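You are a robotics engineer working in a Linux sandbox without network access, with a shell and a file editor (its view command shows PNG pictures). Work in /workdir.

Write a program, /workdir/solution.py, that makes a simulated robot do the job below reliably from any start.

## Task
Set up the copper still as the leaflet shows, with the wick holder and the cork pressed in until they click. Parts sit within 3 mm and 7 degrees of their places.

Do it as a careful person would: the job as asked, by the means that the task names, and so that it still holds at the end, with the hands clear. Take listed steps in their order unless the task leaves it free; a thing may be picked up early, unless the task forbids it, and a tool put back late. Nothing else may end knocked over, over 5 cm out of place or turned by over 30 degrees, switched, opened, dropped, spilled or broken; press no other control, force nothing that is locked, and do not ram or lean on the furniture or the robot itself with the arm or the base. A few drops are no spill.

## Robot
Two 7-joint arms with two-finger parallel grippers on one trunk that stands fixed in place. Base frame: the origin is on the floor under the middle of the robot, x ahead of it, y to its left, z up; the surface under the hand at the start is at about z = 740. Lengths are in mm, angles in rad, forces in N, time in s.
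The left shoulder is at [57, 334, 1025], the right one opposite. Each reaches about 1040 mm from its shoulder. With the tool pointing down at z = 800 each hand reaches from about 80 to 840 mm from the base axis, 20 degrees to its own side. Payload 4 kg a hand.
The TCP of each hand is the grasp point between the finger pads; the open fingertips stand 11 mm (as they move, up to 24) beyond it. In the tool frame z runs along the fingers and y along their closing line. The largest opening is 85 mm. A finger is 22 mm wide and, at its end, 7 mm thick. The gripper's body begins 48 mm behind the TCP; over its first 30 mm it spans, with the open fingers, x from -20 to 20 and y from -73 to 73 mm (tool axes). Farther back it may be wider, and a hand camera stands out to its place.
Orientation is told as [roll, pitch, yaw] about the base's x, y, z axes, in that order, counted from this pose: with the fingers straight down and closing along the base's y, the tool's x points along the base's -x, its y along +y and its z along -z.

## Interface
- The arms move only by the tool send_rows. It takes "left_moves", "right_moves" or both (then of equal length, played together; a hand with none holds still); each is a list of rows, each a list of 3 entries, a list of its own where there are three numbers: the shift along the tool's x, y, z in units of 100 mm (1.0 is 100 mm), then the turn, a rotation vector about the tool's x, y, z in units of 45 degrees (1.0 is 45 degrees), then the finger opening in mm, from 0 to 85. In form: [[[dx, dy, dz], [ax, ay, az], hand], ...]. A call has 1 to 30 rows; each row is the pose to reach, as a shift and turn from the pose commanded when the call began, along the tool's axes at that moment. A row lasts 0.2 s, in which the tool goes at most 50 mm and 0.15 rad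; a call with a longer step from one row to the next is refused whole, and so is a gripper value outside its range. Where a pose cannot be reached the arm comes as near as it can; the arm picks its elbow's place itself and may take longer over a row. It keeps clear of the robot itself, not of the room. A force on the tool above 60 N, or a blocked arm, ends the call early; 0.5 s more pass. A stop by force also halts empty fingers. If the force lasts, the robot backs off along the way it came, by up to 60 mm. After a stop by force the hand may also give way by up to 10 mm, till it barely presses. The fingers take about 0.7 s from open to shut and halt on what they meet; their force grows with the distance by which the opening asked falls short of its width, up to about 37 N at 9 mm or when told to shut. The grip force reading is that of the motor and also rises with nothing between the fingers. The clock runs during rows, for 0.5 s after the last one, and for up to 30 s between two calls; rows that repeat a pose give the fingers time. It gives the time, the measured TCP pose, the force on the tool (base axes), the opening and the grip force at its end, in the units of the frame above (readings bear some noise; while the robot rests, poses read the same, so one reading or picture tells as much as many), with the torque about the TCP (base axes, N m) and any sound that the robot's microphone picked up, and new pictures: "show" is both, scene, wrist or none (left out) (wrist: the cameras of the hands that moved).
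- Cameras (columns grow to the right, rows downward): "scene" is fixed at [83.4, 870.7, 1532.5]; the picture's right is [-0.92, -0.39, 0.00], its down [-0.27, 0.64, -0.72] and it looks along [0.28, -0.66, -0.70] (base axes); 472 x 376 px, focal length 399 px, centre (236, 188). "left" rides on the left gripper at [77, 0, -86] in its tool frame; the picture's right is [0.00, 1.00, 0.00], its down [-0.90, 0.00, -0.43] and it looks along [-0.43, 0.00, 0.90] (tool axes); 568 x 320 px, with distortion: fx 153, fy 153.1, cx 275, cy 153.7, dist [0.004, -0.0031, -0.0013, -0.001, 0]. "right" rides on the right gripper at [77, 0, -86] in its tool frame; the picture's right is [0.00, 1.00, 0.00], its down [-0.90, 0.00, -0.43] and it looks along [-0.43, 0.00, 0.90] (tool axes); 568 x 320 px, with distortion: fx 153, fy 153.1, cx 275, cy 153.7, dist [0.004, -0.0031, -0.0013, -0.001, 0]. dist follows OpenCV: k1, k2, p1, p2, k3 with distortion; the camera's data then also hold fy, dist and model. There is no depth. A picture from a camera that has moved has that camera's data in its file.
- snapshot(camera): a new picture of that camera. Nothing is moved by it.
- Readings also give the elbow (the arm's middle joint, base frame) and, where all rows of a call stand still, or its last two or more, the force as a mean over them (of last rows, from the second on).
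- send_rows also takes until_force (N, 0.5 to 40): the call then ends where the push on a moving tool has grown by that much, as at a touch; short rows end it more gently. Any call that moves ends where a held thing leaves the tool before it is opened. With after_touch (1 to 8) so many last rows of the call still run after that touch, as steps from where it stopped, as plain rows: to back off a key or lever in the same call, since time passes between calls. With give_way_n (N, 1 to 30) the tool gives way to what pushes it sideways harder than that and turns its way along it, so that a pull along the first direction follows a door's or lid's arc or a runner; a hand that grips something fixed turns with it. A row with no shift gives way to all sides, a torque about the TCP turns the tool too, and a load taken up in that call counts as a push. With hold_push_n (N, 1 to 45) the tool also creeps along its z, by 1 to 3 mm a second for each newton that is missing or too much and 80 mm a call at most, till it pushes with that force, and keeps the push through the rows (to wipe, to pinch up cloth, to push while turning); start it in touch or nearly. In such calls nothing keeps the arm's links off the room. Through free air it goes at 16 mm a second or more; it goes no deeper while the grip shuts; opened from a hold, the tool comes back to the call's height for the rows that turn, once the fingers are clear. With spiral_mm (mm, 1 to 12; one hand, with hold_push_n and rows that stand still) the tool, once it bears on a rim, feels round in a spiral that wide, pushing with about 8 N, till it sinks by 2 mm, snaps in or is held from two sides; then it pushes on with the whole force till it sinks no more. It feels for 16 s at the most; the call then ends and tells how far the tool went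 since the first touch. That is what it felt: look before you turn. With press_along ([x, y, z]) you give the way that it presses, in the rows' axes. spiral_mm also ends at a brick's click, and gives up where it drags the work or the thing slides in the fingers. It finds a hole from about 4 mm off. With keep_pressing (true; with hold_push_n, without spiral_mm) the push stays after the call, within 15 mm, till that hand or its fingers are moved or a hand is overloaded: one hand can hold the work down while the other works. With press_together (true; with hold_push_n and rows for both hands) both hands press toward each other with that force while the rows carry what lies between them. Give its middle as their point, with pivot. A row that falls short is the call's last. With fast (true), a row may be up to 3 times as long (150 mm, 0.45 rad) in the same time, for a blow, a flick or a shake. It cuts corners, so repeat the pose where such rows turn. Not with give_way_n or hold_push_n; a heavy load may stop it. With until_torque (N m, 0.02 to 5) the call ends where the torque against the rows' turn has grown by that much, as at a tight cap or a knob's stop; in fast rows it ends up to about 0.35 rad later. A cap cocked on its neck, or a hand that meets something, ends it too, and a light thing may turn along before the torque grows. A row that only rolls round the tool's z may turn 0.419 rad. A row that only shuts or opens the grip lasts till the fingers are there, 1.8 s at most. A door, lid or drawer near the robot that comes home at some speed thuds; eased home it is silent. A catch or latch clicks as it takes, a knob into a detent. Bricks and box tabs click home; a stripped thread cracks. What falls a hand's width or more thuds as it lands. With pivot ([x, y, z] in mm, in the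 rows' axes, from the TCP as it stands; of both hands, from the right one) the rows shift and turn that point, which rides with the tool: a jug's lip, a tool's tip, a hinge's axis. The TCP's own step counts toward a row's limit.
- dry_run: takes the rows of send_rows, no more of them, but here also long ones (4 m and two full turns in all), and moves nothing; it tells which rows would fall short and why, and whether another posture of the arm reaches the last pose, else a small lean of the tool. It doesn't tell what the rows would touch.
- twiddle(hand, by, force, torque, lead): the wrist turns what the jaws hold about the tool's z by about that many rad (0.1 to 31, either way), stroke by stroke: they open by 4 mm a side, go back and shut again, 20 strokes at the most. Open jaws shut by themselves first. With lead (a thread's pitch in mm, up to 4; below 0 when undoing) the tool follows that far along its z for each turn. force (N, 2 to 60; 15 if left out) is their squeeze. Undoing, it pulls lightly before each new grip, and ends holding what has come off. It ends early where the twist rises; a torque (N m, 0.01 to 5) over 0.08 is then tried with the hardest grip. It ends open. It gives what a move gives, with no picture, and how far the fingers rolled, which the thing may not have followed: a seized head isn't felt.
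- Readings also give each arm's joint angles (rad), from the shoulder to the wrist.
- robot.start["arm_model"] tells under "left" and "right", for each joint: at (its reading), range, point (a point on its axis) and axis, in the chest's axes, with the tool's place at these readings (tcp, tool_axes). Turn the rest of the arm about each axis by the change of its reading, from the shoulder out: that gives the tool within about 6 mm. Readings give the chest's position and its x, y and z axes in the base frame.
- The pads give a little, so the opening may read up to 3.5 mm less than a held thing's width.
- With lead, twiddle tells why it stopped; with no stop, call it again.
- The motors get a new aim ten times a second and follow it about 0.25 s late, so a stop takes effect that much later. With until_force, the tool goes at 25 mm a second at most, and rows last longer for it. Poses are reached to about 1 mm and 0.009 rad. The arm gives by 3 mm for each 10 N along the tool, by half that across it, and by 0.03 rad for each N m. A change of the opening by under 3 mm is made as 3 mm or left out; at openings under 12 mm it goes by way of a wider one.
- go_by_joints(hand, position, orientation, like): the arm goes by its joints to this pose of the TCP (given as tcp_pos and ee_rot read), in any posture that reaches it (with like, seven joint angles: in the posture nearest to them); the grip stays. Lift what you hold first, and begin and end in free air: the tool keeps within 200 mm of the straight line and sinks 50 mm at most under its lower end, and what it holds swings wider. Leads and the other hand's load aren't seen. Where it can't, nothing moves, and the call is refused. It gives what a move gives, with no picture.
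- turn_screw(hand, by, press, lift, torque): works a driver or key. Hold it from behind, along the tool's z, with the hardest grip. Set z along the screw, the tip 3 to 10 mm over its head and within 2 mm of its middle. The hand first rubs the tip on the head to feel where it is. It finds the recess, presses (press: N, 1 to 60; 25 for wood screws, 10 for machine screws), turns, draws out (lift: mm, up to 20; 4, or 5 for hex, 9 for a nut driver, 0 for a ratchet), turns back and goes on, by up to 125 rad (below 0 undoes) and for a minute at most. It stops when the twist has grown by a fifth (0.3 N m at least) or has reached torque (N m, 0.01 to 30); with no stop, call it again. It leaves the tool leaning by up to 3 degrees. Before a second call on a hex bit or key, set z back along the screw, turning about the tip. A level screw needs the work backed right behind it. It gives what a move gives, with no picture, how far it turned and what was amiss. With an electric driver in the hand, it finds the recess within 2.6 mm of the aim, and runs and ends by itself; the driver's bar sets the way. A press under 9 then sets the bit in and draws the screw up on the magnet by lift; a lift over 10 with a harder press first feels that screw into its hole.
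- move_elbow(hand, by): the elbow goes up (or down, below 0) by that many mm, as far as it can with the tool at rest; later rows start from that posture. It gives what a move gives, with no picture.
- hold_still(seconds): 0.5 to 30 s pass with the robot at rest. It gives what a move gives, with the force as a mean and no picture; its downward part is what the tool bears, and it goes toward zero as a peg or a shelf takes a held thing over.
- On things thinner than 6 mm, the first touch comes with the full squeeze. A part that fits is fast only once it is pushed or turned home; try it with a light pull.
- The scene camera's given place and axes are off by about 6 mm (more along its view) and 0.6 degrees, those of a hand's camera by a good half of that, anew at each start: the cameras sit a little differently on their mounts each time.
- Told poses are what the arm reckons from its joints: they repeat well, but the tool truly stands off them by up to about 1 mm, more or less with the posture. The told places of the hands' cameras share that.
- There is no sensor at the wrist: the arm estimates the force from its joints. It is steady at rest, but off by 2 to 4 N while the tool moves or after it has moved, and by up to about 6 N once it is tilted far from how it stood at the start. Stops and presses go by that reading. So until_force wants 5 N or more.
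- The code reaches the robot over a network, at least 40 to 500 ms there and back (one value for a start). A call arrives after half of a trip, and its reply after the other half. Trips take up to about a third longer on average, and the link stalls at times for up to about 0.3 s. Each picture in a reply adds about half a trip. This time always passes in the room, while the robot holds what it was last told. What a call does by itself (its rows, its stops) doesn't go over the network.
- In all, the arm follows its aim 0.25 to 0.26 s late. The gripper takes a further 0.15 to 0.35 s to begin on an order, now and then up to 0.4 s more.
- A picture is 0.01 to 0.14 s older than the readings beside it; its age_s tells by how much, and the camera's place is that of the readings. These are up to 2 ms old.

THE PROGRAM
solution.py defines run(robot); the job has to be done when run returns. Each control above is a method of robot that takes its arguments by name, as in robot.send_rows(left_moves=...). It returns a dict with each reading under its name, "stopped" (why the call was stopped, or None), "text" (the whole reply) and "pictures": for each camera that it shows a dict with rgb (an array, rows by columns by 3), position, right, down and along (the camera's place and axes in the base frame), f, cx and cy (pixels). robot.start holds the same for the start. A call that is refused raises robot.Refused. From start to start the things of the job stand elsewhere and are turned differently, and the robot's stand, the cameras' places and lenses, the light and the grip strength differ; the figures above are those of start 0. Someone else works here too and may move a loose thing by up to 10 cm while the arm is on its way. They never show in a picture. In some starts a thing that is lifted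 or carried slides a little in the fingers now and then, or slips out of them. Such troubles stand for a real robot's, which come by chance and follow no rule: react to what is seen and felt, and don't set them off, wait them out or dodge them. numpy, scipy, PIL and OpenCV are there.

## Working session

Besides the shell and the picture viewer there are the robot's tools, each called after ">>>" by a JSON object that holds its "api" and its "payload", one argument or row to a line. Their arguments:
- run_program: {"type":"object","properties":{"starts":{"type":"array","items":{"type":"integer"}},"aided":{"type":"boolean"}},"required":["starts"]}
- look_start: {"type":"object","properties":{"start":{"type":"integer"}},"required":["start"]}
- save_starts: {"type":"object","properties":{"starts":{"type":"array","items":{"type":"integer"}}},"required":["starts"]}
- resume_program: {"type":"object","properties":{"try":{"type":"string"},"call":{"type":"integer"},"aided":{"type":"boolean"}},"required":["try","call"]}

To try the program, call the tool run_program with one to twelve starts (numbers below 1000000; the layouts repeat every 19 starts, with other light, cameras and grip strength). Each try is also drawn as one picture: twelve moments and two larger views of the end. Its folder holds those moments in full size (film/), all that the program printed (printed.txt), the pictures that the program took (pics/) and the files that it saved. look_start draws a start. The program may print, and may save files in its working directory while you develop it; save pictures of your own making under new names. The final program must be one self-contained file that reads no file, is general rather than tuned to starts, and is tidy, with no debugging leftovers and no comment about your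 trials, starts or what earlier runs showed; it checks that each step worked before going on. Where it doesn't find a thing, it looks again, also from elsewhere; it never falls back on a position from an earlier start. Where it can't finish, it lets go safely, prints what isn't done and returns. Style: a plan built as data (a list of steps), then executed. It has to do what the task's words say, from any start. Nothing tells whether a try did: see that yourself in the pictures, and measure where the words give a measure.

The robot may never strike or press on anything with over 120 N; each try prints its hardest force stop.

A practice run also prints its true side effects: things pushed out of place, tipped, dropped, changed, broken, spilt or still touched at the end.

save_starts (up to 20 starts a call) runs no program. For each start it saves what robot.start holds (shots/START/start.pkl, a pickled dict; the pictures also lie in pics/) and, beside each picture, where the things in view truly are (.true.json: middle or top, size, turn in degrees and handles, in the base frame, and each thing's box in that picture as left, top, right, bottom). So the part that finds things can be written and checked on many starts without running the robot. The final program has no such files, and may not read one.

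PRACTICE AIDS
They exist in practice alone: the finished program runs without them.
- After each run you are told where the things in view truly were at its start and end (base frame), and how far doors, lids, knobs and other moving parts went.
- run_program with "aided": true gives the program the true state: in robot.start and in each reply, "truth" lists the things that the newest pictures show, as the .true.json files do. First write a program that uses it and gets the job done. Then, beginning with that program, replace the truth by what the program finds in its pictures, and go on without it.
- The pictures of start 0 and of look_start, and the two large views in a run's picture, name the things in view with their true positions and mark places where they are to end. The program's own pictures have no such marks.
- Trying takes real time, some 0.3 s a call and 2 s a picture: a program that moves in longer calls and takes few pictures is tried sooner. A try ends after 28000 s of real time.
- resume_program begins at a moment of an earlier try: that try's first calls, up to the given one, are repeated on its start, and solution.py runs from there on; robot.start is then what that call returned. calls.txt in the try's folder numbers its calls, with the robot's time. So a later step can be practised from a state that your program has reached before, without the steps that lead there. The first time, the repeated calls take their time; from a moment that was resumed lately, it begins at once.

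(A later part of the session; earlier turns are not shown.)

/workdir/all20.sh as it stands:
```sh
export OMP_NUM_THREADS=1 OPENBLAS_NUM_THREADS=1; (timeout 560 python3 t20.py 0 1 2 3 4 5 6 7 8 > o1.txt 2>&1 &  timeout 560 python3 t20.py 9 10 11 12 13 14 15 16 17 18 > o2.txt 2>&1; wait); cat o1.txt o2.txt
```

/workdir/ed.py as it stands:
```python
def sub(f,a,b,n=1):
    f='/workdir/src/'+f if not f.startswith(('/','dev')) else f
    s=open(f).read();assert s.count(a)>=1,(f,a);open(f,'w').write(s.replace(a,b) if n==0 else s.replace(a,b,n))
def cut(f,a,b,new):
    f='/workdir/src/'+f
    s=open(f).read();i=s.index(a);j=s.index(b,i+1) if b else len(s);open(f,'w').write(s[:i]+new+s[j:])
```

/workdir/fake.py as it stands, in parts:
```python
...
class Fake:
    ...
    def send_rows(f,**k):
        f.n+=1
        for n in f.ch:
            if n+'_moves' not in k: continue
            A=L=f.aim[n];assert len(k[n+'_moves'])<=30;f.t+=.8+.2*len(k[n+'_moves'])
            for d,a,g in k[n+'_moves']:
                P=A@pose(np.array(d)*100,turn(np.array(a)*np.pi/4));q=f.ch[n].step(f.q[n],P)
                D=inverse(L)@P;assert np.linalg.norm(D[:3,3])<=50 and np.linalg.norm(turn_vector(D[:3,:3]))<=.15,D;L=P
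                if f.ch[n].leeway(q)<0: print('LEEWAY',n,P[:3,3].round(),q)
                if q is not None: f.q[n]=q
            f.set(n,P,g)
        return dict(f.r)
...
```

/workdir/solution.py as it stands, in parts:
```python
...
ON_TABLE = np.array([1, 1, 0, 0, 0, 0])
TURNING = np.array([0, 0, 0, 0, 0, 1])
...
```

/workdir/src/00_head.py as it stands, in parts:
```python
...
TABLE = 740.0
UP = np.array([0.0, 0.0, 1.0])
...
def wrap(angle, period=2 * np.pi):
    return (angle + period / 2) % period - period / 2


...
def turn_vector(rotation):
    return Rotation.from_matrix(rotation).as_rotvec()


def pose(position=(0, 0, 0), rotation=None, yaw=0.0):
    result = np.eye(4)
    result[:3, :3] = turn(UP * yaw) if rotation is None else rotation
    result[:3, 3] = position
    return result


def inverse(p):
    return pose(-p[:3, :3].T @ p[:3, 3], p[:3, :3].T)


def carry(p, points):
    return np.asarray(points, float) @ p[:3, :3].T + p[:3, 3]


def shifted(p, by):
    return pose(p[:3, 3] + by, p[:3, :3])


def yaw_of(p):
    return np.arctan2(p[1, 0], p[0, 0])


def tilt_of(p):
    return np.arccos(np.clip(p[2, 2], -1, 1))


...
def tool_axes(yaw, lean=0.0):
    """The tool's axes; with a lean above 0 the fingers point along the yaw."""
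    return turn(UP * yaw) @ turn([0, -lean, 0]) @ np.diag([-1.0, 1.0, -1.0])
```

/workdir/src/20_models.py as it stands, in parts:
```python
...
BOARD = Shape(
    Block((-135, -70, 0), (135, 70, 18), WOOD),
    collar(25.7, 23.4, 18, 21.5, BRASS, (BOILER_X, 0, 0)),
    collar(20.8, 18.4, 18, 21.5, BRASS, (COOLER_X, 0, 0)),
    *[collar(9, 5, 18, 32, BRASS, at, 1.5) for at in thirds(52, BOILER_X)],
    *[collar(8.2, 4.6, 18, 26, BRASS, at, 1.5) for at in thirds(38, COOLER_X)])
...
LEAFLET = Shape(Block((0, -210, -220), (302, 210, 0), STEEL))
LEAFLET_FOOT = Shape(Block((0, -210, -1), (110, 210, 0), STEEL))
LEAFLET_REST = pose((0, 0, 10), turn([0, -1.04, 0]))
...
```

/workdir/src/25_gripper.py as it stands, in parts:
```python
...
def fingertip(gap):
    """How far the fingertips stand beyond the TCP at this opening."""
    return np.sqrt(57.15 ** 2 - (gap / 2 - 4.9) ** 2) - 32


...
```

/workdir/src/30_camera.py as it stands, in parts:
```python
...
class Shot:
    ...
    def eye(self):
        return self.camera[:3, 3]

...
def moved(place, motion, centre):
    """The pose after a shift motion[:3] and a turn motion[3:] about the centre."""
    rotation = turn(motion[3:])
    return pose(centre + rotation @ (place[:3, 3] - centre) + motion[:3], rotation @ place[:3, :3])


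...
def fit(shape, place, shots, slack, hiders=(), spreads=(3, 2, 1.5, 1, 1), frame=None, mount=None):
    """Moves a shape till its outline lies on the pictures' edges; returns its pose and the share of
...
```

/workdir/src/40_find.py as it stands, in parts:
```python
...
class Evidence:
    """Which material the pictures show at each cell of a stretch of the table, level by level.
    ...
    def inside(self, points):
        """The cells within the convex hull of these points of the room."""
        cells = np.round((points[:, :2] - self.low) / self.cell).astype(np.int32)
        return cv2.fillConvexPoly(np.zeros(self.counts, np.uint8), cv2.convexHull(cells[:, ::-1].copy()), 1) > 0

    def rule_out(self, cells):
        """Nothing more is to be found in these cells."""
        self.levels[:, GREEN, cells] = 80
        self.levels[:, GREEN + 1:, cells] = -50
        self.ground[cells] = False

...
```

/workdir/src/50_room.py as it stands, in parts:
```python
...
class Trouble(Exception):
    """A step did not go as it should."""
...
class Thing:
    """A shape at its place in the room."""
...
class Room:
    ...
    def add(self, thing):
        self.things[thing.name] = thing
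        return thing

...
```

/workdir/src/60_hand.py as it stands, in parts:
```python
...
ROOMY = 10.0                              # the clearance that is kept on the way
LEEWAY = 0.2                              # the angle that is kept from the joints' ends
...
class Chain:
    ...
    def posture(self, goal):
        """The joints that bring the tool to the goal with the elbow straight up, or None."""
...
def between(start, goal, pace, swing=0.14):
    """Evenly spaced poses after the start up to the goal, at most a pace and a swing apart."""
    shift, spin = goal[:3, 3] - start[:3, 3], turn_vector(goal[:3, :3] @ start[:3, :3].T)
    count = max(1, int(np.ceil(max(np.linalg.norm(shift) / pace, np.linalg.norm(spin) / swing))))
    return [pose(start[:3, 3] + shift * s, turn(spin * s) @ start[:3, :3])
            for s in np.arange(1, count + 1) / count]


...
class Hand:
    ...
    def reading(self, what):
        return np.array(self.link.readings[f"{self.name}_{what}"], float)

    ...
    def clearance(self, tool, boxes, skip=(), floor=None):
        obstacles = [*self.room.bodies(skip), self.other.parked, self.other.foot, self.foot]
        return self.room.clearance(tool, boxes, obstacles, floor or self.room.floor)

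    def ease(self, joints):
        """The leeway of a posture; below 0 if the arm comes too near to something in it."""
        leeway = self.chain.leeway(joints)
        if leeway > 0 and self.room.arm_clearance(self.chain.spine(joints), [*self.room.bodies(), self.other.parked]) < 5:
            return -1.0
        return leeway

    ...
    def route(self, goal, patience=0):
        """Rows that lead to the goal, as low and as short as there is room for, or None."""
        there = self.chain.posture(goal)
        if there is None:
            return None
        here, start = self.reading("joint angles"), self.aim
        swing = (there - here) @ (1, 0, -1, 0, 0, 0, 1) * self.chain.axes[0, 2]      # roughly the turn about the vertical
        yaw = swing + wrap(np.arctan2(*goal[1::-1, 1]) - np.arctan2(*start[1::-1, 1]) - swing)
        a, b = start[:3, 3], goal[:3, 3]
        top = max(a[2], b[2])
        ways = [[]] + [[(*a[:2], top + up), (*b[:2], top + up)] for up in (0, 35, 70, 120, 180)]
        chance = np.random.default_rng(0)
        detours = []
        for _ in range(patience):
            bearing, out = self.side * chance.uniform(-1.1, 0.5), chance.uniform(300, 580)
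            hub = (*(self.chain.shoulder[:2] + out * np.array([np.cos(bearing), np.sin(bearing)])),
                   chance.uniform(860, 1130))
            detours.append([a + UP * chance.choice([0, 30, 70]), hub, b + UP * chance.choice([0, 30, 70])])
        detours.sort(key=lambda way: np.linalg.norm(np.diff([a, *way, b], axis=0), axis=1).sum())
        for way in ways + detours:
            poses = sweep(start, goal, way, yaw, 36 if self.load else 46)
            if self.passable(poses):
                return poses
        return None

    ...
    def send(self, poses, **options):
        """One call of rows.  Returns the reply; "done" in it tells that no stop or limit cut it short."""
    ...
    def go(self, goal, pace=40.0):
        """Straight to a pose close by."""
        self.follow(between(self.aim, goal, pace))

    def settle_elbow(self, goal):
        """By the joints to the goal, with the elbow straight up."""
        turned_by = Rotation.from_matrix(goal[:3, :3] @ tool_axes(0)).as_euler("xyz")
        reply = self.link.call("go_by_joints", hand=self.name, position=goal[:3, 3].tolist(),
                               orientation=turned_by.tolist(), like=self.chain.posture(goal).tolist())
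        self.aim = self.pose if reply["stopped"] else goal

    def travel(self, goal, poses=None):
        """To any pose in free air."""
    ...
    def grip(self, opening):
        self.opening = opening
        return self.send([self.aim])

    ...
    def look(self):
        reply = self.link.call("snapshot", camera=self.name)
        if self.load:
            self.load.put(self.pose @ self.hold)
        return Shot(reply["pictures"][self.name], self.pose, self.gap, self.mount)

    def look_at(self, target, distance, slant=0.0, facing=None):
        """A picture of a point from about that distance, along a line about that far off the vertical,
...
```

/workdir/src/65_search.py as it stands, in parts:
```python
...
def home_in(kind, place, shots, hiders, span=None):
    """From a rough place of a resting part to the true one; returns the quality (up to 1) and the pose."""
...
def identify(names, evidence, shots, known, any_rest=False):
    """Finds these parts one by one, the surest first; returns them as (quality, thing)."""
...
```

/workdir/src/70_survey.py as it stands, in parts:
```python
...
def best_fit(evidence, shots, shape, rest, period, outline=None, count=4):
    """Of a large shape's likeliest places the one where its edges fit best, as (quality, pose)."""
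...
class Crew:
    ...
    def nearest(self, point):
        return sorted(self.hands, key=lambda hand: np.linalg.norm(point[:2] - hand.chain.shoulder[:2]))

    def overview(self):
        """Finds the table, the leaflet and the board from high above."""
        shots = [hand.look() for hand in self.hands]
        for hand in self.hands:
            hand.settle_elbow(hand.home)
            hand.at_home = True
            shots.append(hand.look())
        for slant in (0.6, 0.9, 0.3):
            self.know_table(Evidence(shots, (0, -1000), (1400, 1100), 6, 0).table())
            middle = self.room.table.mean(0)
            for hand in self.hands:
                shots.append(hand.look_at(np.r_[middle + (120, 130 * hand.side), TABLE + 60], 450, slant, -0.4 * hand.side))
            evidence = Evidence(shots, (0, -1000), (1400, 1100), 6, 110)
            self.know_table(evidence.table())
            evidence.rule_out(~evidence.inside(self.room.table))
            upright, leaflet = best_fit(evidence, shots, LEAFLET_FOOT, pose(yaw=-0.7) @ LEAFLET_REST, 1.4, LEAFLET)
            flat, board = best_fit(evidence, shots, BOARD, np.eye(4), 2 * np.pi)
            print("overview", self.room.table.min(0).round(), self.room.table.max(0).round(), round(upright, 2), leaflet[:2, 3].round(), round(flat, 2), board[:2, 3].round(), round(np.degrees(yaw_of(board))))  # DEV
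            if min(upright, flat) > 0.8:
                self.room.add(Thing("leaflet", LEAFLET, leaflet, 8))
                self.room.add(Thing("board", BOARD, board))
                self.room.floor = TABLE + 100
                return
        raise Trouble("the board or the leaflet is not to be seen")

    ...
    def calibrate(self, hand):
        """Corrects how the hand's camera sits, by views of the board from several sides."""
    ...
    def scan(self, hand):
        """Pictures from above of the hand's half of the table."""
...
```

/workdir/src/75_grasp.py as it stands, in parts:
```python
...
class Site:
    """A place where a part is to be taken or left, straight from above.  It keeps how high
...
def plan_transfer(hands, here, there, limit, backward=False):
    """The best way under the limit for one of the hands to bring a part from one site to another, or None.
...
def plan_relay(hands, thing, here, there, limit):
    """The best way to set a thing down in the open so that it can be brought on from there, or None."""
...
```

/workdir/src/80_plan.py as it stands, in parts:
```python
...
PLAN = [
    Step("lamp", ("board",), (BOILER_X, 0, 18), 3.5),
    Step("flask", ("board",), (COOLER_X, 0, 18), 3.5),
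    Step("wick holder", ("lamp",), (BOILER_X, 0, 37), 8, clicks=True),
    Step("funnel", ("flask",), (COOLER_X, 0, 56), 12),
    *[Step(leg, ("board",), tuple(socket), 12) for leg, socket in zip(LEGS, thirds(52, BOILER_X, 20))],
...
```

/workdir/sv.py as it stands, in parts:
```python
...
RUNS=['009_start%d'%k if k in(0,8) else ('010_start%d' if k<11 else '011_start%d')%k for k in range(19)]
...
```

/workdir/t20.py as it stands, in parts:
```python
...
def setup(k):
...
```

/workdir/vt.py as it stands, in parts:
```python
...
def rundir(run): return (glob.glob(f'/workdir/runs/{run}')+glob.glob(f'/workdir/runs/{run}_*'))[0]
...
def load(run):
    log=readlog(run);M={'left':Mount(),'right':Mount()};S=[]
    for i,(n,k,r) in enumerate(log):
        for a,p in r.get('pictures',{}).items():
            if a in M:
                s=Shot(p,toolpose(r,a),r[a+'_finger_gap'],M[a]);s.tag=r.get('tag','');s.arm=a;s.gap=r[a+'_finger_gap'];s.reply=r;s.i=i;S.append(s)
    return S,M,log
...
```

```bash
cd /workdir; df -h . | tail -1; du -sh runs; python3 - <<'EOF'
from ed import *
sub('00_head.py','''def tilt_of(p):''','''def heading_of(tool):
    """The yaw of a tool, as tool_axes takes it."""
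    return np.arctan2(-tool[0, 1], tool[1, 1])


def tilt_of(p):''')
sub('60_hand.py','wrap(np.arctan2(*goal[1::-1, 1]) - np.arctan2(*start[1::-1, 1]) - swing)','wrap(heading_of(goal) - heading_of(start) - swing)')
sub('60_hand.py','''    def settle_elbow(self, goal):''','''    def feel_to(self, goal, pace, force):
        """Straight toward a pose till the push grows by that force; returns how far above it the tool is."""
        poses = between(self.aim, goal, pace)
        for row in range(0, len(poses), 30):
            if not self.send(poses[row:row + 30], until_force=force)["done"]:
                break
        return self.pose[2, 3] - goal[2, 3]

    def clear_above(self, tool, least=0.0):
        """The lowest pose straight above a tool's from which the hand can travel."""
        boxes = self.boxes()
        for up in np.arange(least, 200, 6):
            if self.clearance(shifted(tool, UP * up), boxes) > ROOMY + 2:
                return shifted(tool, UP * up)
        return shifted(tool, UP * (least + 50))

    def rise(self):
        self.go(self.clear_above(self.aim, 10), 14)

    def settle_elbow(self, goal):''')
s=open('src/70_survey.py').read()
s+='''
    def evidence(self, shots, low=(0, -2000), high=(2000, 2000)):
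        table = self.room.table
        return Evidence(shots, np.maximum(low, table.min(0) - (50, 0)), np.minimum(high, table.max(0)), 2.5, 100,
                        self.room.things.values(), table)

    def survey(self):
        """Finds all that is on the table."""
        self.overview()
        shots = [shot for hand in self.hands[::-1] for shot in self.calibrate(hand) + self.scan(hand)]
        evidence = self.evidence(shots)
        for _, whole in identify(RACKS, evidence, shots, self.room.things.values()):
            rack, parts = RACKS[whole.name]
            self.room.add(Thing(whole.name, rack, whole.pose))
            for name, at in parts.items():
                self.room.add(Thing(name, KINDS[name].shape, whole.pose @ pose(at)))
        for _, thing in identify(LOOSE, evidence, shots, self.room.things.values()):
            self.room.add(thing)
        self.room.floor = TABLE + 15

    def seek(self, name, around):
        """Finds a part that is not where it was taken to be: near a point first, then all over the table."""
        self.room.things.pop(name, None)
        self.room.floor = TABLE + 100
        hand, shots = self.nearest(around)[0], []
        for offset in ((0, 0), (80, 0), (-40, 70), (-40, -70)):
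            shots.append(hand.look_at(np.r_[around[:2] + offset, TABLE + 20], 235))
        found = identify([name], self.evidence(shots, around[:2] - 220, around[:2] + 220), shots,
                         self.room.things.values(), any_rest=True)
        if not found:
            shots = [shot for hand in self.hands for shot in self.scan(hand)]
            found = identify([name], self.evidence(shots), shots, self.room.things.values(), any_rest=True)
        if not found:
            raise Trouble(f"the {name} is not to be found")
        note("seek", name, round(found[0][0], 2), found[0][1].pose[:3, 3], np.degrees(tilt_of(found[0][1].pose)))  # DEV
        self.room.floor = TABLE + 15
        return self.room.add(found[0][1])
'''
open('src/70_survey.py','w').write(s)
EOF
cat > src/85_build.py <<'EOF'


# ---------------------------------------------------------------- handling the parts

class Lost(Trouble):
    """A part is not where it was taken to be."""


PECKS = [np.zeros(3)] + [reach * np.array([np.cos(a), np.sin(a), 0]) for reach, start in ((1.4, 0), (2.8, 0.5))
                         for a in start + np.array([0, 3, 1, 4, 2, 5]) * np.pi / 3]


def mouth_of(thing):
    """Where the thing takes the next part, in its own frame."""
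    return np.array([-67.0 if thing.name == "pipe" else 0, 0, thing.shape.points[:, 2].max()])


class Builder(Crew):
    """Carries out the steps of the plan."""

    def others(self, thing):
        return [other for other in [*self.room.things.values(), *(hand.load for hand in self.hands)]
                if other and other is not thing]

    def nominal(self, name):
        return self.room.things["board"].pose @ pose(next(step.seat for step in PLAN if step.part == name))

    # -- taking

    def locate(self, hand, thing, facing):
        """Looks at a loose thing from close above and corrects its pose."""
        top = np.r_[thing.middle[:2], thing.body.high[2]]
        shot = hand.look_at(top, 110 + thing.shape.reach / 2, 0.0, facing)
        quality, place = home_in(KINDS[thing.name], thing.pose, [shot], self.others(thing), 8)
        note("locate", thing.name, round(quality, 2), place[:2, 3] - thing.pose[:2, 3], show=[(thing.name, place)])  # DEV
        if quality < 0.25:
            raise Lost(f"the {thing.name} has been moved")
        thing.put(place)

    def choose(self, thing, goal, rise):
        """The next transfer that brings a thing toward its goal, and whether it gets there with it."""
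        here, there = Site(self.room, thing, thing.pose), Site(self.room, thing, goal, rise)
        direct = plan_transfer(self.hands, here, there, 12)
        relay = (not direct or direct.start.cost > 1.5) and plan_relay(
            self.hands, thing, here, there, direct.cost + 1 if direct else 18)
        if not (direct or relay):
            raise Trouble(f"there is no way to take the {thing.name}")
        rough = relay or direct
        self.locate(rough.hand, thing, heading_of(rough.start.place @ rough.hold.tool))
        there = Site(self.room, thing, relay.end.place) if relay else there
        plan = plan_transfer([rough.hand], Site(self.room, thing, thing.pose), there, 14)
        if not plan:
            raise Trouble(f"the {thing.name} lies otherwise than it seemed")
        note("plan", "relay" if relay else "", plan.hand.name, np.array([plan.hold.cost, plan.start.cost, plan.end.cost]), "tilts", np.degrees([np.pi - tilt_of(b.place @ plan.hold.tool) for b in (plan.start, plan.end)]).round(), "w", plan.hold.width, plan.start.opening, plan.end.opening)  # DEV
        return plan, not relay

    def pick(self, thing, plan):
        hand, hold, place = plan.hand, plan.hold, plan.start.place
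        tool, hand.opening = place @ hold.tool, plan.start.opening
        hand.travel(hand.clear_above(tool, 20))
        seen, support = fit(thing.shape, place, [hand.look()], 3 * ON_TABLE, self.others(thing))
        note("hover", round(support, 2), (seen[:3, 3] - place[:3, 3]) @ tool[:3, :3], show=[(thing.name, seen)])  # DEV
        if support < 0.2 or np.linalg.norm(seen[:3, 3] - place[:3, 3]) > 4:
            raise Lost(f"the {thing.name} has been moved")
        if hand.feel_to(tool, 5, 9) > 2.5:
            hand.rise()
            raise Lost(f"the fingers met something on their way to the {thing.name}")
        e0 = (hand.pose[:3, 3] - tool[:3, 3]) @ tool[:3, :3]  # DEV
        hand.grip(0)
        note("grip", e0, (hand.pose[:3, 3] - tool[:3, 3]) @ tool[:3, :3], "gap", round(hand.gap - hold.width, 1), hand.reading("force"))  # DEV
        if not -4.5 < hand.gap - hold.width < 3:
            hand.grip(plan.start.opening)
            hand.rise()
            raise Lost(f"the fingers did not get the {thing.name}")
        planned, seen = inverse(hold.tool), inverse(hand.pose) @ place
        slip = np.r_[carry(seen, hold.pivot) - carry(planned, hold.pivot), turn_vector(seen[:3, :3] @ planned[:3, :3].T)]
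        hand.hold, hand.pivot = moved(planned, slip * (1, 0, 1, 0, 1, 0), carry(planned, hold.pivot)), hold.pivot
        hand.load = self.room.things.pop(thing.name)
        self.check_hold(hand, hand.look(), "gripped")
        hand.rise()

    def check_hold(self, hand, shot, tag=""):
        """Corrects how the load sits in the fingers, if a picture shows that it has slid."""
        thing = hand.load
        frame = pose(carry(thing.pose, hand.pivot), shot.tool[:3, :3])
        seen, support = fit(thing.shape, thing.pose, [shot], (2, 0.3, 2, 0.005, 0.1, 0.03 if KINDS[thing.name].period else 0.005),
                            self.others(thing), (4, 3, 2, 1.5, 1, 1), frame)
        d = inverse(frame) @ seen @ inverse(thing.pose) @ frame  # DEV
        tip = np.linalg.norm(seen[:3, 3] - thing.pose[:3, 3])
        note("hold", tag, round(support, 2), d[:3, 3], np.degrees(turn_vector(d[:3, :3])), "tip", round(tip, 1), "gap", round(hand.gap, 1), show=[(thing.name, seen)])  # DEV
        if tip > 3 and support > 0.3:
            hand.hold = inverse(shot.tool) @ seen

    # -- setting down

    def measure(self, hand, step, facing):
        """The pose in which a part fits the things that are to take it, as this hand's camera sees them."""
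        board, parents = self.room.things["board"], [self.room.things[name] for name in step.onto]
        nominal = board.pose @ pose(step.seat)
        if parents == [board]:
            spots = [nominal[:3, 3]]
        else:
            spots = [carry(parent.pose, mouth_of(parent)) for parent in parents]
        spots = spots if len(spots) == 2 else [np.mean(spots, 0)]
        shots = [hand.look_at(spot, 140, 0.0, facing) for spot in spots]
        self.check_hold(hand, shots[-1], "view")
        before = board.pose
        place, support = fit(BOARD, board.pose, shots, 2 * ON_TABLE + 0.01 * TURNING, self.others(board))
        note("board", round(support, 2), place[:2, 3] - before[:2, 3], round(np.degrees(yaw_of(place) - yaw_of(before)), 2), show=[("board", place)])  # DEV
        board.put(place)
        nominal = board.pose @ pose(step.seat)
        if parents == [board]:
            return nominal
        should, are = [], []
        for i, parent in enumerate(parents):
            place, support = fit(parent.shape, parent.pose, [shots[i % len(shots)]], 2 * ON_TABLE, self.others(parent))
            parent.put(place)
            should.append(carry(self.nominal(parent.name), mouth_of(parent)) * (1, 1, 0))
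            are.append(carry(place, mouth_of(parent)) * (1, 1, 0))
            note("parent", parent.name, round(support, 2), (are[-1] - should[-1])[:2], show=[(parent.name, place)])  # DEV
        centre, off = np.mean(should, 0), np.mean(are, 0) - np.mean(should, 0)
        yaw = np.cross(should - centre, np.subtract(are, should))[:, 2].sum() / (np.square(should - centre).sum() + 1)
        return moved(nominal, np.r_[off, UP * yaw], centre)

    def insert(self, hand, step, place):
        """Lowers the load into its seat; where it meets a rim, it tries again a little to the side."""
        hand.travel(hand.clear_above(place @ inverse(hand.hold), step.depth + 4))
        for offset in PECKS:
            self.check_hold(hand, hand.look(), "above")
            tool = shifted(place, offset) @ inverse(hand.hold)
            if hand.feel_to(shifted(tool, UP * (step.depth + 3)), 5, 9) < 2:
                e0 = hand.pose[:3, 3] - tool[:3, 3]  # DEV
                left = hand.feel_to(shifted(tool, -UP * 4 * (not step.clicks)), 1.8, 7) - 4 * (not step.clicks)
                note("insert", offset[:2], "err", e0[:2], (hand.pose[:3, 3] - tool[:3, 3])[:2], "left", round(left, 1), hand.reading("force"), hand.reading("torque") * 100, hand.link.readings["stopped"] is not None)  # DEV
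                if left < max(2.2, step.depth * 0.4):
                    return
            hand.go(shifted(hand.aim, UP * max(3, tool[2, 3] + step.depth + 3 - hand.aim[2, 3])), 8)
        raise Trouble(f"the {step.part} does not go in")

    def let_go(self, hand, opening):
        thing = hand.load
        thing.put(hand.pose @ hand.hold)
        hand.load = None
        self.room.add(thing)
        hand.grip(opening)
        hand.rise()

    def set_down(self, hand, plan):
        tool = plan.end.place @ inverse(hand.hold)
        hand.travel(hand.clear_above(tool, 15))
        self.check_hold(hand, hand.look(), "above")
        hand.feel_to(shifted(plan.end.place @ inverse(hand.hold), -UP * 0.5), 3, 7)
        thing = hand.load
        self.let_go(hand, plan.end.opening)
        thing.put(plan.end.place)

    def press(self, hand, thing):
        """Pushes a part home with the shut fingertips, till it clicks."""
        top = carry(thing.pose, mouth_of(thing)) + UP * fingertip(0)
        hand.opening = 0
        tools = [pose(top, tool_axes(heading_of(hand.aim) + yaw, lean))
                 for lean in (0, 0.2, -0.2, 0.4, -0.4) for yaw in np.array([0, 1, -1, 2, -2, 3, -3, 4, -4, 6]) * np.pi / 6]
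        tool = next((tool for tool in tools if hand.ease(hand.chain.posture(shifted(tool, UP * 25))) > LEEWAY + 0.1), None)
        if tool is None:
            raise Trouble(f"the {thing.name} is out of reach")
        hand.travel(hand.clear_above(tool, 15))
        left = hand.feel_to(shifted(tool, -UP * 8), 2, 7) - 8
        said = hand.link.readings["text"]
        reply = hand.send([hand.aim] * 10, hold_push_n=38, press_along=(-UP @ hand.aim[:3, :3]).tolist())
        note("press", round(left, 1), round(hand.pose[2, 3] - tool[2, 3], 1), hand.reading("force"), [l for l in (said + "\n" + reply["text"]).split("\n") if not l.startswith(("left_", "right_", "chest", "t:"))])  # DEV
        hand.opening = 30
        hand.rise()

    def inspect(self, hand, step):
        """Looks whether a part sits in its place."""
        thing = self.room.things[step.part]
        nominal = self.nominal(step.part)
        shots = [hand.look(), hand.look_at(np.r_[thing.middle[:2], thing.body.high[2]], 125, 0.0, heading_of(hand.aim))]
        start = pose(np.r_[thing.pose[:2, 3], nominal[2, 3]], yaw=yaw_of(thing.pose))
        place, support = fit(thing.shape, start, shots, (2, 2, 2, 0.04, 0.04, 0.05 * (KINDS[step.part].period > 0)), self.others(thing))
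        note("inspect", round(support, 2), "moved", place[:2, 3] - start[:2, 3], "off", place[:3, 3] - nominal[:3, 3], "tilt", round(np.degrees(tilt_of(place)), 1), show=[(thing.name, place)], shots=2)  # DEV
        thing.put(pose(np.r_[place[:2, 3], nominal[2, 3]], yaw=yaw_of(place)))

    def fetch_and_fit(self, step):
        thing = self.room.things.get(step.part) or self.seek(step.part, self.room.things["board"].middle)
        short = UP * 3.5 * step.clicks
        plan, arrives = self.choose(thing, shifted(self.nominal(step.part), short), step.depth + 25)
        hand, before = plan.hand, self.nominal(step.part)
        self.pick(thing, plan)
        if not arrives:
            self.set_down(hand, plan)
            return False
        seat = self.measure(hand, step, heading_of(plan.end.place @ plan.hold.tool))
        self.insert(hand, step, seat @ inverse(before) @ plan.end.place)
        self.let_go(hand, plan.end.opening)
        if step.clicks:
            thing.put(shifted(thing.pose, -short))
            self.press(hand, thing)
        self.inspect(hand, step)
        return True

    def carry_out(self, step):
        note("STEP", step.part)  # DEV
        for _ in range(6):
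            try:
                if self.fetch_and_fit(step):
                    return
            except Dropped as reason:
                note("TROUBLE", reason)  # DEV
                hand = next(hand for hand in self.hands if hand.load)
                hand.load, hand.opening = None, 40
                self.seek(step.part, hand.pose[:3, 3])
            except Lost as reason:
                note("TROUBLE", reason)  # DEV
                self.seek(step.part, self.room.things[step.part].middle)
        raise Trouble("it did not work out in several attempts")
EOF
cat > dev/rec.py <<'EOF'


import pickle as _pk, time as _time
np.set_printoptions(precision=1, suppress=True, linewidth=200, floatmode='fixed')
_REC=[None]
class Rec:
    """records all calls"""
    def __init__(s,robot):
        s._r=robot;s.start=robot.start;s.Refused=robot.Refused;s.tag='';s.f=open('log.pkl','wb');s.last=robot.start;s.n=0;s.put(('start',{},robot.start));_REC[0]=s;s.crew=None;s.txt=open('notes.txt','w')
    def put(s,x): _pk.dump(x,s.f);s.f.flush()
    def __getattr__(s,n):
        f=getattr(s._r,n)
        def g(**kw):
            t=_time.time();r=f(**kw);r['real']=_time.time()-t;r['tag']=s.tag;s.n+=1
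            if 'left_tcp_pos' not in r: s.put((n,kw,{**{k:v for k,v in s.last.items() if k.startswith(('left_','right_','t'))},**r,'noread':1}))
            else: s.last=r;s.put((n,kw,r))
            return r
        return g
def state_of(c):
    return dict(fix={h.name:h.mount.fix for h in c.hands},table=c.room.table,things={k:t.pose for k,t in c.room.things.items()},opening={h.name:h.opening for h in c.hands},home={h.name:h.at_home for h in c.hands},loads={h.name:(h.load.name,h.hold,h.pivot) for h in c.hands if h.load})
def note(*a,**k):
    s=_REC[0]
    if not s: return
    line=' '.join(str(x) for x in (s.n,)+a);print(line,file=s.txt,flush=True)
    if a[0] in('TROUBLE','seek','END'): print(line)
    s.put(('note',dict(k,line=line,what=a[0],state=state_of(s.crew) if s.crew and s.crew.room else None),{}))
EOF
cat > dev/e7.py <<'EOF'
def run(robot):
    import traceback
    t0=_time.process_time();rec=Rec(robot);c=rec.crew=Builder(rec)
    try:
        c.survey();note('END','survey cpu',round(_time.process_time()-t0),set(LOOSE)-set(c.room.things))
        for step in PLAN: c.carry_out(step)
    except Exception as e: note('END',step.part if 'step' in dir() else '',repr(e),traceback.format_exc() if not isinstance(e,Trouble) else '')
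    note('END','cpu',round(_time.process_time()-t0),'t',rec.last['t'])
EOF
cat >> vt.py <<'EOF'
def note(*a,**k): pass
EOF
./mk.sh dev/e7.py; cat > t23.py <<'EOF'
# overview thresholds offline
from sv import *
for k in range(19):
    S,M,log=load(RUNS[k]);S=[s for s in S if s.tag=='over'];t=time.time()
    ev=Evidence(S,(0,-1000),(1400,1100),6,110);tb=ev.table();ev.rule_out(~ev.inside(tb))
    u,l=best_fit(ev,S,LEAFLET_FOOT,pose(yaw=-0.7)@LEAFLET_REST,1.4,LEAFLET);f,b=best_fit(ev,S,BOARD,np.eye(4),2*np.pi)
    ps=pickle.load(open(rundir(RUNS[k])+'/room2.pkl','rb'))[2]
    print(k,len(S),round(u,2),round(f,2),(l-ps['leaflet'])[:2,3].round(),(b-ps['board'])[:2,3].round(),round(time.time()-t,1),end=' | ')
EOF
python3 t23.py
```

```text
/dev/vda        252G  2.3G   79G   3% /
853M	runs
0 6 1.01 1.01 [1. 0.] [1. 0.] 1.5 | 1 6 0.9 0.87 [ 1. -0.] [-1.  2.] 1.5 | 2 6 0.92 0.95 [ 1. -1.] [1. 1.] 1.4 | 3 6 1.07 1.1 [1. 0.] [-0.  2.] 1.4 | 4 6 0.89 0.99 [-0. -1.] [ 0. -2.] 1.4 | 5 6 0.94 0.94 [ 1. -0.] [-1. -2.] 1.5 | 6 6 0.65 0.64 [-5. -1.] [6. 3.] 1.5 | 7 6 0.95 0.97 [1. 0.] [ 2. -2.] 1.5 | 8 6 0.97 1.03 [ 1. -1.] [1. 1.] 1.4 | 9 6 1.01 1.01 [ 1. -1.] [2. 1.] 1.3 | 10 6 1.05 0.9 [1. 0.] [1. 1.] 1.4 | 11 6 0.9 0.87 [ 1. -3.] [-1. -0.] 1.4 | 12 6 0.94 0.98 [1. 0.] [0. 1.] 1.4 | 13 6 0.79 0.88 [-1.  2.] [2. 0.] 1.4 | 14 6 0.81 0.96 [1. 0.] [-1. -0.] 1.4 | 15 6 0.94 1.06 [ 1. -0.] [-0.  2.] 1.4 | 16 6 0.75 0.73 [0. 1.] [2. 2.] 1.5 | 17 6 0.8 0.82 [-3. -2.] [ 2. -0.] 1.5 | 18 6 0.89 0.95 [ 1. -0.] [1. 5.] 1.4 | 
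```

```bash
cd /workdir; sed -i 's/if min(upright, flat) > 0.8:/if min(upright, flat) > 0.55:/' src/70_survey.py; sed -i '/print("overview"/s/print(/note(/; /print("calibrate"/s/print(/note(/' src/70_survey.py; ./mk.sh dev/e7.py
cat > t24.py <<'EOF'
# dry run of motion on the fake robot (no vision)
from t20 import *
import vt,fake,t20
G=Builder.carry_out.__globals__
G['fit']=lambda shape,place,*a,**k:(place,.7);G['home_in']=lambda kind,place,*a,**k:(.7,place)
G['Shot']=lambda pic,tool,gap,mount:type('S',(),{'tool':tool})
for k in map(int,sys.argv[1:]):
    f,c=setup(k);c.__class__=Builder;t=time.time()
    f.r['left_force']=f.r['right_force']=[0,0,0];f.r['stopped']=None
    for h in c.hands: h.settle_elbow(h.home);h.at_home=True
    op=Builder.pick
    def pick(s,thing,plan): f.width=plan.hold.width;op(s,thing,plan)
    c.pick=lambda *a:pick(c,*a)
    try:
        for st in PLAN: c.carry_out(st)
    except Trouble as e: print('  ',st.part,e)
    print(k,f.n,'calls',round(f.t),'sim s',round(time.time()-t),'cpu',flush=True)
EOF
sed -i 's/f.set(n,P,g)$/f.set(n,P,g if g or not hasattr(f,"width") else f.width)/' fake.py; timeout 500 python3 t24.py 0 5 9
```

```text
   wick holder the right arm finds no free way
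0 50 calls 77 sim s 8 cpu
5 420 calls 662 sim s 18 cpu
9 421 calls 639 sim s 16 cpu
```

>>> {"api": "run_program", "payload": {
  "starts": [5,9]
}}

```text
start 5: the program ran to its end; ended at 326 s after 222 calls; force stops 0; side effects: none; picture: runs/012_start5/film.png
truly, at the start (base frame, mm): still board middle [604.0, -42.0, 756.0], turned 64.0 degrees; spirit lamp middle [404.0, 198.0, 753.0], turned -29.0 degrees; iron leg middle [381.0, 129.0, 786.0], turned -87.0 degrees; iron leg middle [383.0, 82.0, 786.0], turned -87.0 degrees; iron leg middle [386.0, 35.0, 786.0], turned -87.0 degrees; trivet ring middle [681.0, 331.0, 746.0], turned 4.0 degrees; copper boiler middle [646.0, 179.0, 774.0], turned -87.0 degrees; sieve plate middle [363.0, 411.0, 748.0], turned -163.0 degrees; copper column middle [622.0, 440.0, 768.0], turned -3.0 degrees; lavender basket middle [539.0, 198.0, 763.0], turned -12.0 degrees; onion dome middle [467.0, 306.0, 770.0], turned 141.0 degrees; blue flask middle [369.0, -235.0, 765.0], turned -147.0 degrees; small funnel middle [497.0, -288.0, 756.0], turned 142.0 degrees; cooler tripod middle [367.0, -322.0, 786.0], turned -2.0 degrees; cooler can middle [472.0, -368.0, 787.0], turned 156.0 degrees; cooling coil middle [724.0, -464.0, 761.0], turned 111.0 degrees
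truly, at the end (base frame, mm): still board middle [604.0, -42.0, 756.0], turned 64.0 degrees; spirit lamp middle [577.0, -98.0, 771.0], turned -59.0 degrees; iron leg middle [381.0, 129.0, 786.0], turned -87.0 degrees; trivet ring middle [681.0, 331.0, 746.0], turned 4.0 degrees; copper boiler middle [646.0, 179.0, 774.0], turned -87.0 degrees; sieve plate middle [363.0, 411.0, 748.0], turned -163.0 degrees; copper column middle [622.0, 440.0, 768.0], turned -3.0 degrees; lavender basket middle [539.0, 198.0, 763.0], turned -12.0 degrees; onion dome middle [467.0, 306.0, 770.0], turned 141.0 degrees; blue flask middle [636.0, 24.0, 783.0], turned -26.0 degrees; small funnel middle [592.0, -20.0, 769.0], turned 128.0 degrees; cooler tripod middle [367.0, -322.0, 786.0], turned -2.0 degrees; cooler can middle [472.0, -368.0, 787.0], turned 156.0 degrees; cooling coil middle [724.0, -464.0, 761.0], turned 111.0 degrees; cooler lid middle [422.0, -512.0, 750.0], turned -38.0 degrees; swan neck pipe middle [651.0, -327.0, 790.0], turned -95.0 degrees
73 END survey cpu 28 set()
174 TROUBLE the first leg has been moved
222 END first leg Trouble('the first leg is not to be found') 
222 END cpu 47 t 326.2

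start 9: the program ran to its end; ended at 201 s after 140 calls; force stops 0; side effects: cs burner is still touched; picture: runs/012_start9/film.png
truly, at the start (base frame, mm): still board middle [580.0, 16.0, 756.0], turned -86.0 degrees; spirit lamp middle [331.0, 101.0, 753.0], turned -126.0 degrees; iron leg middle [399.0, 161.0, 786.0], turned -90.0 degrees; iron leg middle [399.0, 114.0, 786.0], turned -90.0 degrees; iron leg middle [399.0, 67.0, 786.0], turned -90.0 degrees; trivet ring middle [683.0, 453.0, 746.0], turned -56.0 degrees; copper boiler middle [618.0, 254.0, 774.0], turned 96.0 degrees; sieve plate middle [333.0, 179.0, 748.0], turned -17.0 degrees; copper column middle [368.0, 373.0, 768.0], turned 84.0 degrees; lavender basket middle [535.0, 425.0, 763.0], turned -168.0 degrees; onion dome middle [394.0, 278.0, 770.0], turned -2.0 degrees; blue flask middle [502.0, -328.0, 765.0], turned -111.0 degrees; small funnel middle [322.0, -5.0, 756.0], turned 47.0 degrees; cooler tripod middle [352.0, -309.0, 786.0], turned 25.0 degrees; cooler can middle [365.0, -494.0, 787.0], turned -92.0 degrees; cooling coil middle [484.0, -217.0, 761.0], turned 75.0 degrees
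truly, at the end (base frame, mm): still board middle [580.0, 16.0, 756.0], turned -86.0 degrees; spirit lamp middle [576.0, 77.0, 773.0], turned -124.0 degrees; iron leg middle [399.0, 161.0, 786.0], turned -90.0 degrees; iron leg middle [399.0, 114.0, 786.0], turned -90.0 degrees; iron leg middle [399.0, 67.0, 786.0], turned -90.0 degrees; trivet ring middle [683.0, 453.0, 746.0], turned -56.0 degrees; copper boiler middle [618.0, 254.0, 774.0], turned 96.0 degrees; sieve plate middle [333.0, 179.0, 748.0], turned -17.0 degrees; copper column middle [368.0, 373.0, 768.0], turned 84.0 degrees; lavender basket middle [535.0, 425.0, 763.0], turned -168.0 degrees; onion dome middle [394.0, 278.0, 770.0], turned -2.0 degrees; small funnel middle [322.0, -5.0, 756.0], turned 47.0 degrees; cooler tripod middle [352.0, -309.0, 786.0], turned 25.0 degrees; cooler can middle [365.0, -494.0, 787.0], turned -92.0 degrees; cooling coil middle [484.0, -217.0, 761.0], turned 75.0 degrees; cooler lid middle [628.0, -490.0, 750.0], turned 13.0 degrees
74 END survey cpu 26 set()
140 END lamp Trouble('the lamp does not go in') 
140 END cpu 30 t 201.4
```

```bash
cd /workdir; cat runs/012_start5/notes.txt; echo; cut -c1-200 runs/012_start9/notes.txt | head -30
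```

```text
12 overview [ 300.0 -628.0] [990.0 572.0] 0.93 [762.0   1.0] 0.93 [601.0 -45.0] 64
22 calibrate [np.float64(0.8), np.float64(0.5)] [603.8 -43.5] [ 0.9 -1.8 -4.1] [-0.5  0.2  0.2]
54 calibrate [np.float64(0.73), np.float64(0.45)] [602.6 -41.8] [ 1.0 -3.3 -3.2] [-0.1  0.4 -0.0]
73 END survey cpu 28 set()
73 STEP lamp
78 locate lamp 0.7 [ 2.2 -1.6]
78 plan  right [1.8 0.0 0.0] tilts [0.0 0.0] w 20.4 35.4 35.4
80 hover 0.74 [-0.6  0.1  0.0]
82 grip [0.6 0.4 0.4] [0.7 0.4 0.1] gap -0.4 [-0.4 -0.2  2.1]
83 hold gripped 0.79 [ 0.7  0.5 -2.6] [0.0 0.4 0.0] tip 2.8 gap 20.0
86 hold view 0.68 [ 1.6  0.3 -2.1] [-0.0 -0.6  0.0] tip 2.5 gap 19.6
86 board 0.74 [ 1.9 -1.4] -0.11
88 hold above 0.64 [ 1.3  0.3 -1.2] [-0.0  0.5  0.0] tip 1.9 gap 19.6
90 insert [0.0 0.0] err [ 0.7 -0.6] [-0.3 -0.2] left 2.9 [-1.2 -1.0  2.1] [15.0 -4.0 -3.0] True
92 hold above 0.65 [ 0.9  0.3 -0.9] [-0.0  2.7  0.0] tip 2.3 gap 19.6
94 insert [1.4 0.0] err [-0.2  0.1] [0.5 0.4] left 3.4 [-0.5 -0.8  2.7] [  6.0   3.0 -10.0] True
96 hold above 0.62 [ 1.1  0.2 -1.3] [0.0 2.7 0.0] tip 2.6 gap 19.6
98 insert [-1.4  0.0] err [ 0.1 -0.2] [-0.5  0.7] left 1.0 [-0.7 -0.3  4.0] [-3.0 -6.0 -4.0] True
103 inspect 0.69 moved [ 1.4 -0.6] off [-0.6  0.2  0.7] tilt 1.2
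103 STEP flask
105 locate flask 0.68 [0.6 0.1]
105 plan  right [0.7 0.1 0.2] tilts [14.0 14.0] w 34 49 49
107 hover 0.71 [-1.6  0.0  0.4]
109 grip [-0.4  0.6  1.0] [-0.3  0.5  0.7] gap 0.1 [1.3 0.2 1.7]
110 hold gripped 0.41 [0.2 0.0 0.2] [ 0.0 -0.9 -0.0] tip 0.3 gap 34.1
113 hold view 0.34 [-0.1 -0.0  0.3] [ 0.0 -4.1 -0.0] tip 1.7 gap 34.1
113 board 0.77 [-1.4 -0.2] 0.23
115 hold above 0.52 [-0.9 -0.0 -0.2] [ 0.0 -3.6 -0.0] tip 2.2 gap 34.1
117 insert [0.0 0.0] err [-0.0 -1.2] [0.3 0.5] left -0.7 [-1.3  1.2  3.4] [ 21.0 -15.0  -2.0] True
122 inspect 0.7 moved [-0.1 -0.9] off [ 0.4 -0.4  1.0] tilt 0.6
122 STEP wick holder
124 locate wick holder 0.65 [ 1.0 -1.3]
124 plan  right [2.3 0.4 1.7] tilts [18.0 72.0] w 17.4 32.4 32.4
126 hover 0.7 [-2.3 -0.9  0.8]
128 grip [-0.2  1.5 -0.3] [-0.2  1.5 -0.3] gap 0.5 [1.2 0.5 1.5]
129 hold gripped 0.49 [-1.4  0.1 -1.3] [0.0 0.7 0.0] tip 1.8 gap 17.9
132 hold view 0.71 [-0.7 -0.0 -0.5] [-0.0  0.7 -0.0] tip 0.7 gap 17.9
132 board 0.74 [ 0.7 -0.0] -0.0
132 parent lamp 0.72 [-0.0  0.3]
134 hold above 0.77 [-0.1  0.2 -0.0] [ 0.0 -0.7  0.0] tip 0.3 gap 17.9
136 insert [0.0 0.0] err [ 0.5 -1.5] [ 0.4 -0.7] left 3.3 [-4.9 -0.3  6.8] [28.0 -8.0 45.0] False
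138 hold above 0.82 [0.1 0.1 0.4] [ 0.0 -0.7  0.0] tip 0.2 gap 17.6
140 insert [1.4 0.0] err [-0.1 -1.2] [-0.3 -0.7] left 3.4 [-3.5 -1.1  4.1] [54.0  1.0 45.0] True
142 hold above 0.85 [0.0 0.0 0.3] [ 0.0 -2.4  0.0] tip 0.3 gap 17.6
144 insert [-1.4  0.0] err [ 0.8 -1.0] [ 1.1 -0.5] left 3.0 [-3.8  0.0  8.3] [43.0  6.0 40.0] False
149 press -8.0 -21.8 [-11.1  -4.7  39.1] ["right joints allow a turn about the tool's z of: [2.443, -5.061]", "right joints allow a turn about the tool's z of: [2.443, -5.061]"]
153 inspect 0.45 moved [-0.2  1.1] off [-0.4  0.7 -3.1] tilt 0.5
153 STEP funnel
155 locate funnel 0.64 [ 1.0 -0.2]
155 plan  right [1.3 0.1 0.0] tilts [0.0 0.0] w 34 49 49
157 hover 0.8 [-1.6 -0.5  0.0]
159 grip [-3.2  0.1 20.5] [-2.5 -0.1 19.0] gap -0.5 [-1.9  0.6  5.5]
160 hold gripped 0.6 [-0.8  0.1 -0.3] [ 0.0  2.1 -0.0] tip 0.4 gap 33.5
163 hold view 0.52 [-0.7 -0.0 -0.5] [-0.0  4.2  0.0] tip 1.5 gap 33.5
163 board 0.79 [ 0.2 -0.5] -0.02
163 parent flask 0.69 [ 0.3 -0.2]
165 hold above 0.53 [-0.2 -0.0 -0.1] [-0.0  5.0  0.0] tip 2.3 gap 33.5
167 insert [0.0 0.0] err [-0.2 -1.7] [-0.5 -0.3] left 2.3 [ 0.5 -0.5  1.9] [-7.0  5.0 -5.0] True
172 inspect 0.3 moved [-1.1  0.1] off [-1.4 -0.6 -2.2] tilt 0.2
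172 STEP first leg
174 locate first leg 0.0 [1.6 0.0]
174 TROUBLE the first leg has been moved
222 END first leg Trouble('the first leg is not to be found') 
222 END cpu 47 t 326.2

12 overview [ 300.0 -574.0] [996.0 620.0] 0.74 [757.0 123.0] 1.0 [582.0  17.0] -86
23 calibrate [np.float64(0.82), np.float64(0.5)] [581.9  17.0] [-3.8  0.3 -2.9] [-0.1  0.0 -0.7]
55 calibrate [np.float64(0.78), np.float64(0.47)] [580.6  15.5] [-2.3 -0.5  2.2] [-0.2  0.1 -0.1]
74 END survey cpu 26 set()
74 STEP lamp
79 locate lamp 0.57 [1.3 1.9]
79 plan  right [1.8 0.0 0.0] tilts [0.0 0.0] w 20.4 35.4 35.4
81 hover 0.74 [-0.4  0.3  0.0]
83 grip [0.5 0.5 0.3] [0.5 0.4 0.0] gap -0.4 [ 2.1 -0.7 -0.2]
84 hold gripped 0.7 [ 1.4 -0.1 -3.5] [-0.0 -0.3 -0.0] tip 3.8 gap 20.0
87 hold view 0.73 [-0.0  0.0 -0.5] [-0.0  0.3 -0.0] tip 0.5 gap 20.0
87 board 0.7 [1.4 1.1] 0.33
89 hold above 0.71 [ 0.6  0.2 -0.3] [0.0 1.9 0.0] tip 1.5 gap 20.0
91 insert [0.0 0.0] err [-0.3  0.7] [0.5 0.8] left 3.2 [ 2.3  2.8 -0.4] [-10.0  16.0  21.0] True
93 hold above 0.72 [ 0.9  0.3 -0.9] [0.0 6.5 0.0] tip 3.7 gap 19.5
95 insert [1.4 0.0] err [ 0.2 -0.6] [ 0.4 -0.1] left 6.3 [ 1.0  1.7 -1.1] [-24.0  16.0   4.0] True
97 hold above 0.74 [-0.4 -0.1 -0.5] [-0.0 -4.0  0.0] tip 2.1 gap 19.5
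99 insert [-1.4  0.0] err [-0.4 -1.1] [ 0.4 -0.3] left 6.1 [-0.4 -0.1  0.5] [0.0 6.0 6.0] True
101 hold above 0.68 [-0.5 -0.2  0.1] [ 0.0 -4.4  0.0] tip 2.3 gap 19.5
103 insert [0.7 1.2] err [ 0.2 -0.0] [0.6 0.2] left 5.3 [-0.6 -0.2 -0.4] [-18.0  -7.0  10.0] True
105 hold above 0.69 [-0.2 -0.1 -0.4] [ 0.0 -1.6 -0.0] tip 0.9 gap 19.5
107 insert [-0.7 -1.2] err [-0.3 -0.5] [-0.5  0.7] left 6.1 [-0.8  0.7 -0.5] [  8.0 -19.0   4.0] True
109 hold above 0.69 [-0.6 -0.1 -0.1] [-0.0 -2.9  0.0] tip 1.8 gap 19.2
111 insert [-0.7  1.2] err [-0.9 -1.2] [ 0.5 -0.7] left 6.0 [-0.5 -1.2  0.1] [ 8.0 -5.0  5.0] True
113 hold above 0.66 [-0.6 -0.2 -0.1] [-0.0 -2.1  0.0] tip 1.5 gap 19.2
115 insert [ 0.7 -1.2] err [-0.6  0.3] [-0.1  1.3] left 5.9 [ 2.0 -1.2 -1.5] [14.0 36.0  1.0] True
117 hold above 0.67 [-0.9 -0.2 -0.6] [-0.0 -4.9  0.0] tip 2.9 gap 19.2
119 insert [2.5 1.3] err [-0.5 -1.3] [0.1 0.1] left 5.3 [ 1.5 -2.1  0.2] [26.0 20.0 21.0] True
121 hold above 0.7 [-0.4 -0.1 -0.3] [-0.0 -1.5  0.0] tip 1.1 gap 19.2
123 insert [-2.5 -1.3] err [-0.1 -0.4] [0.8 0.1] left 6.1 [ 0.5  1.0 -0.6] [-21.0  20.0  10.0] True
```

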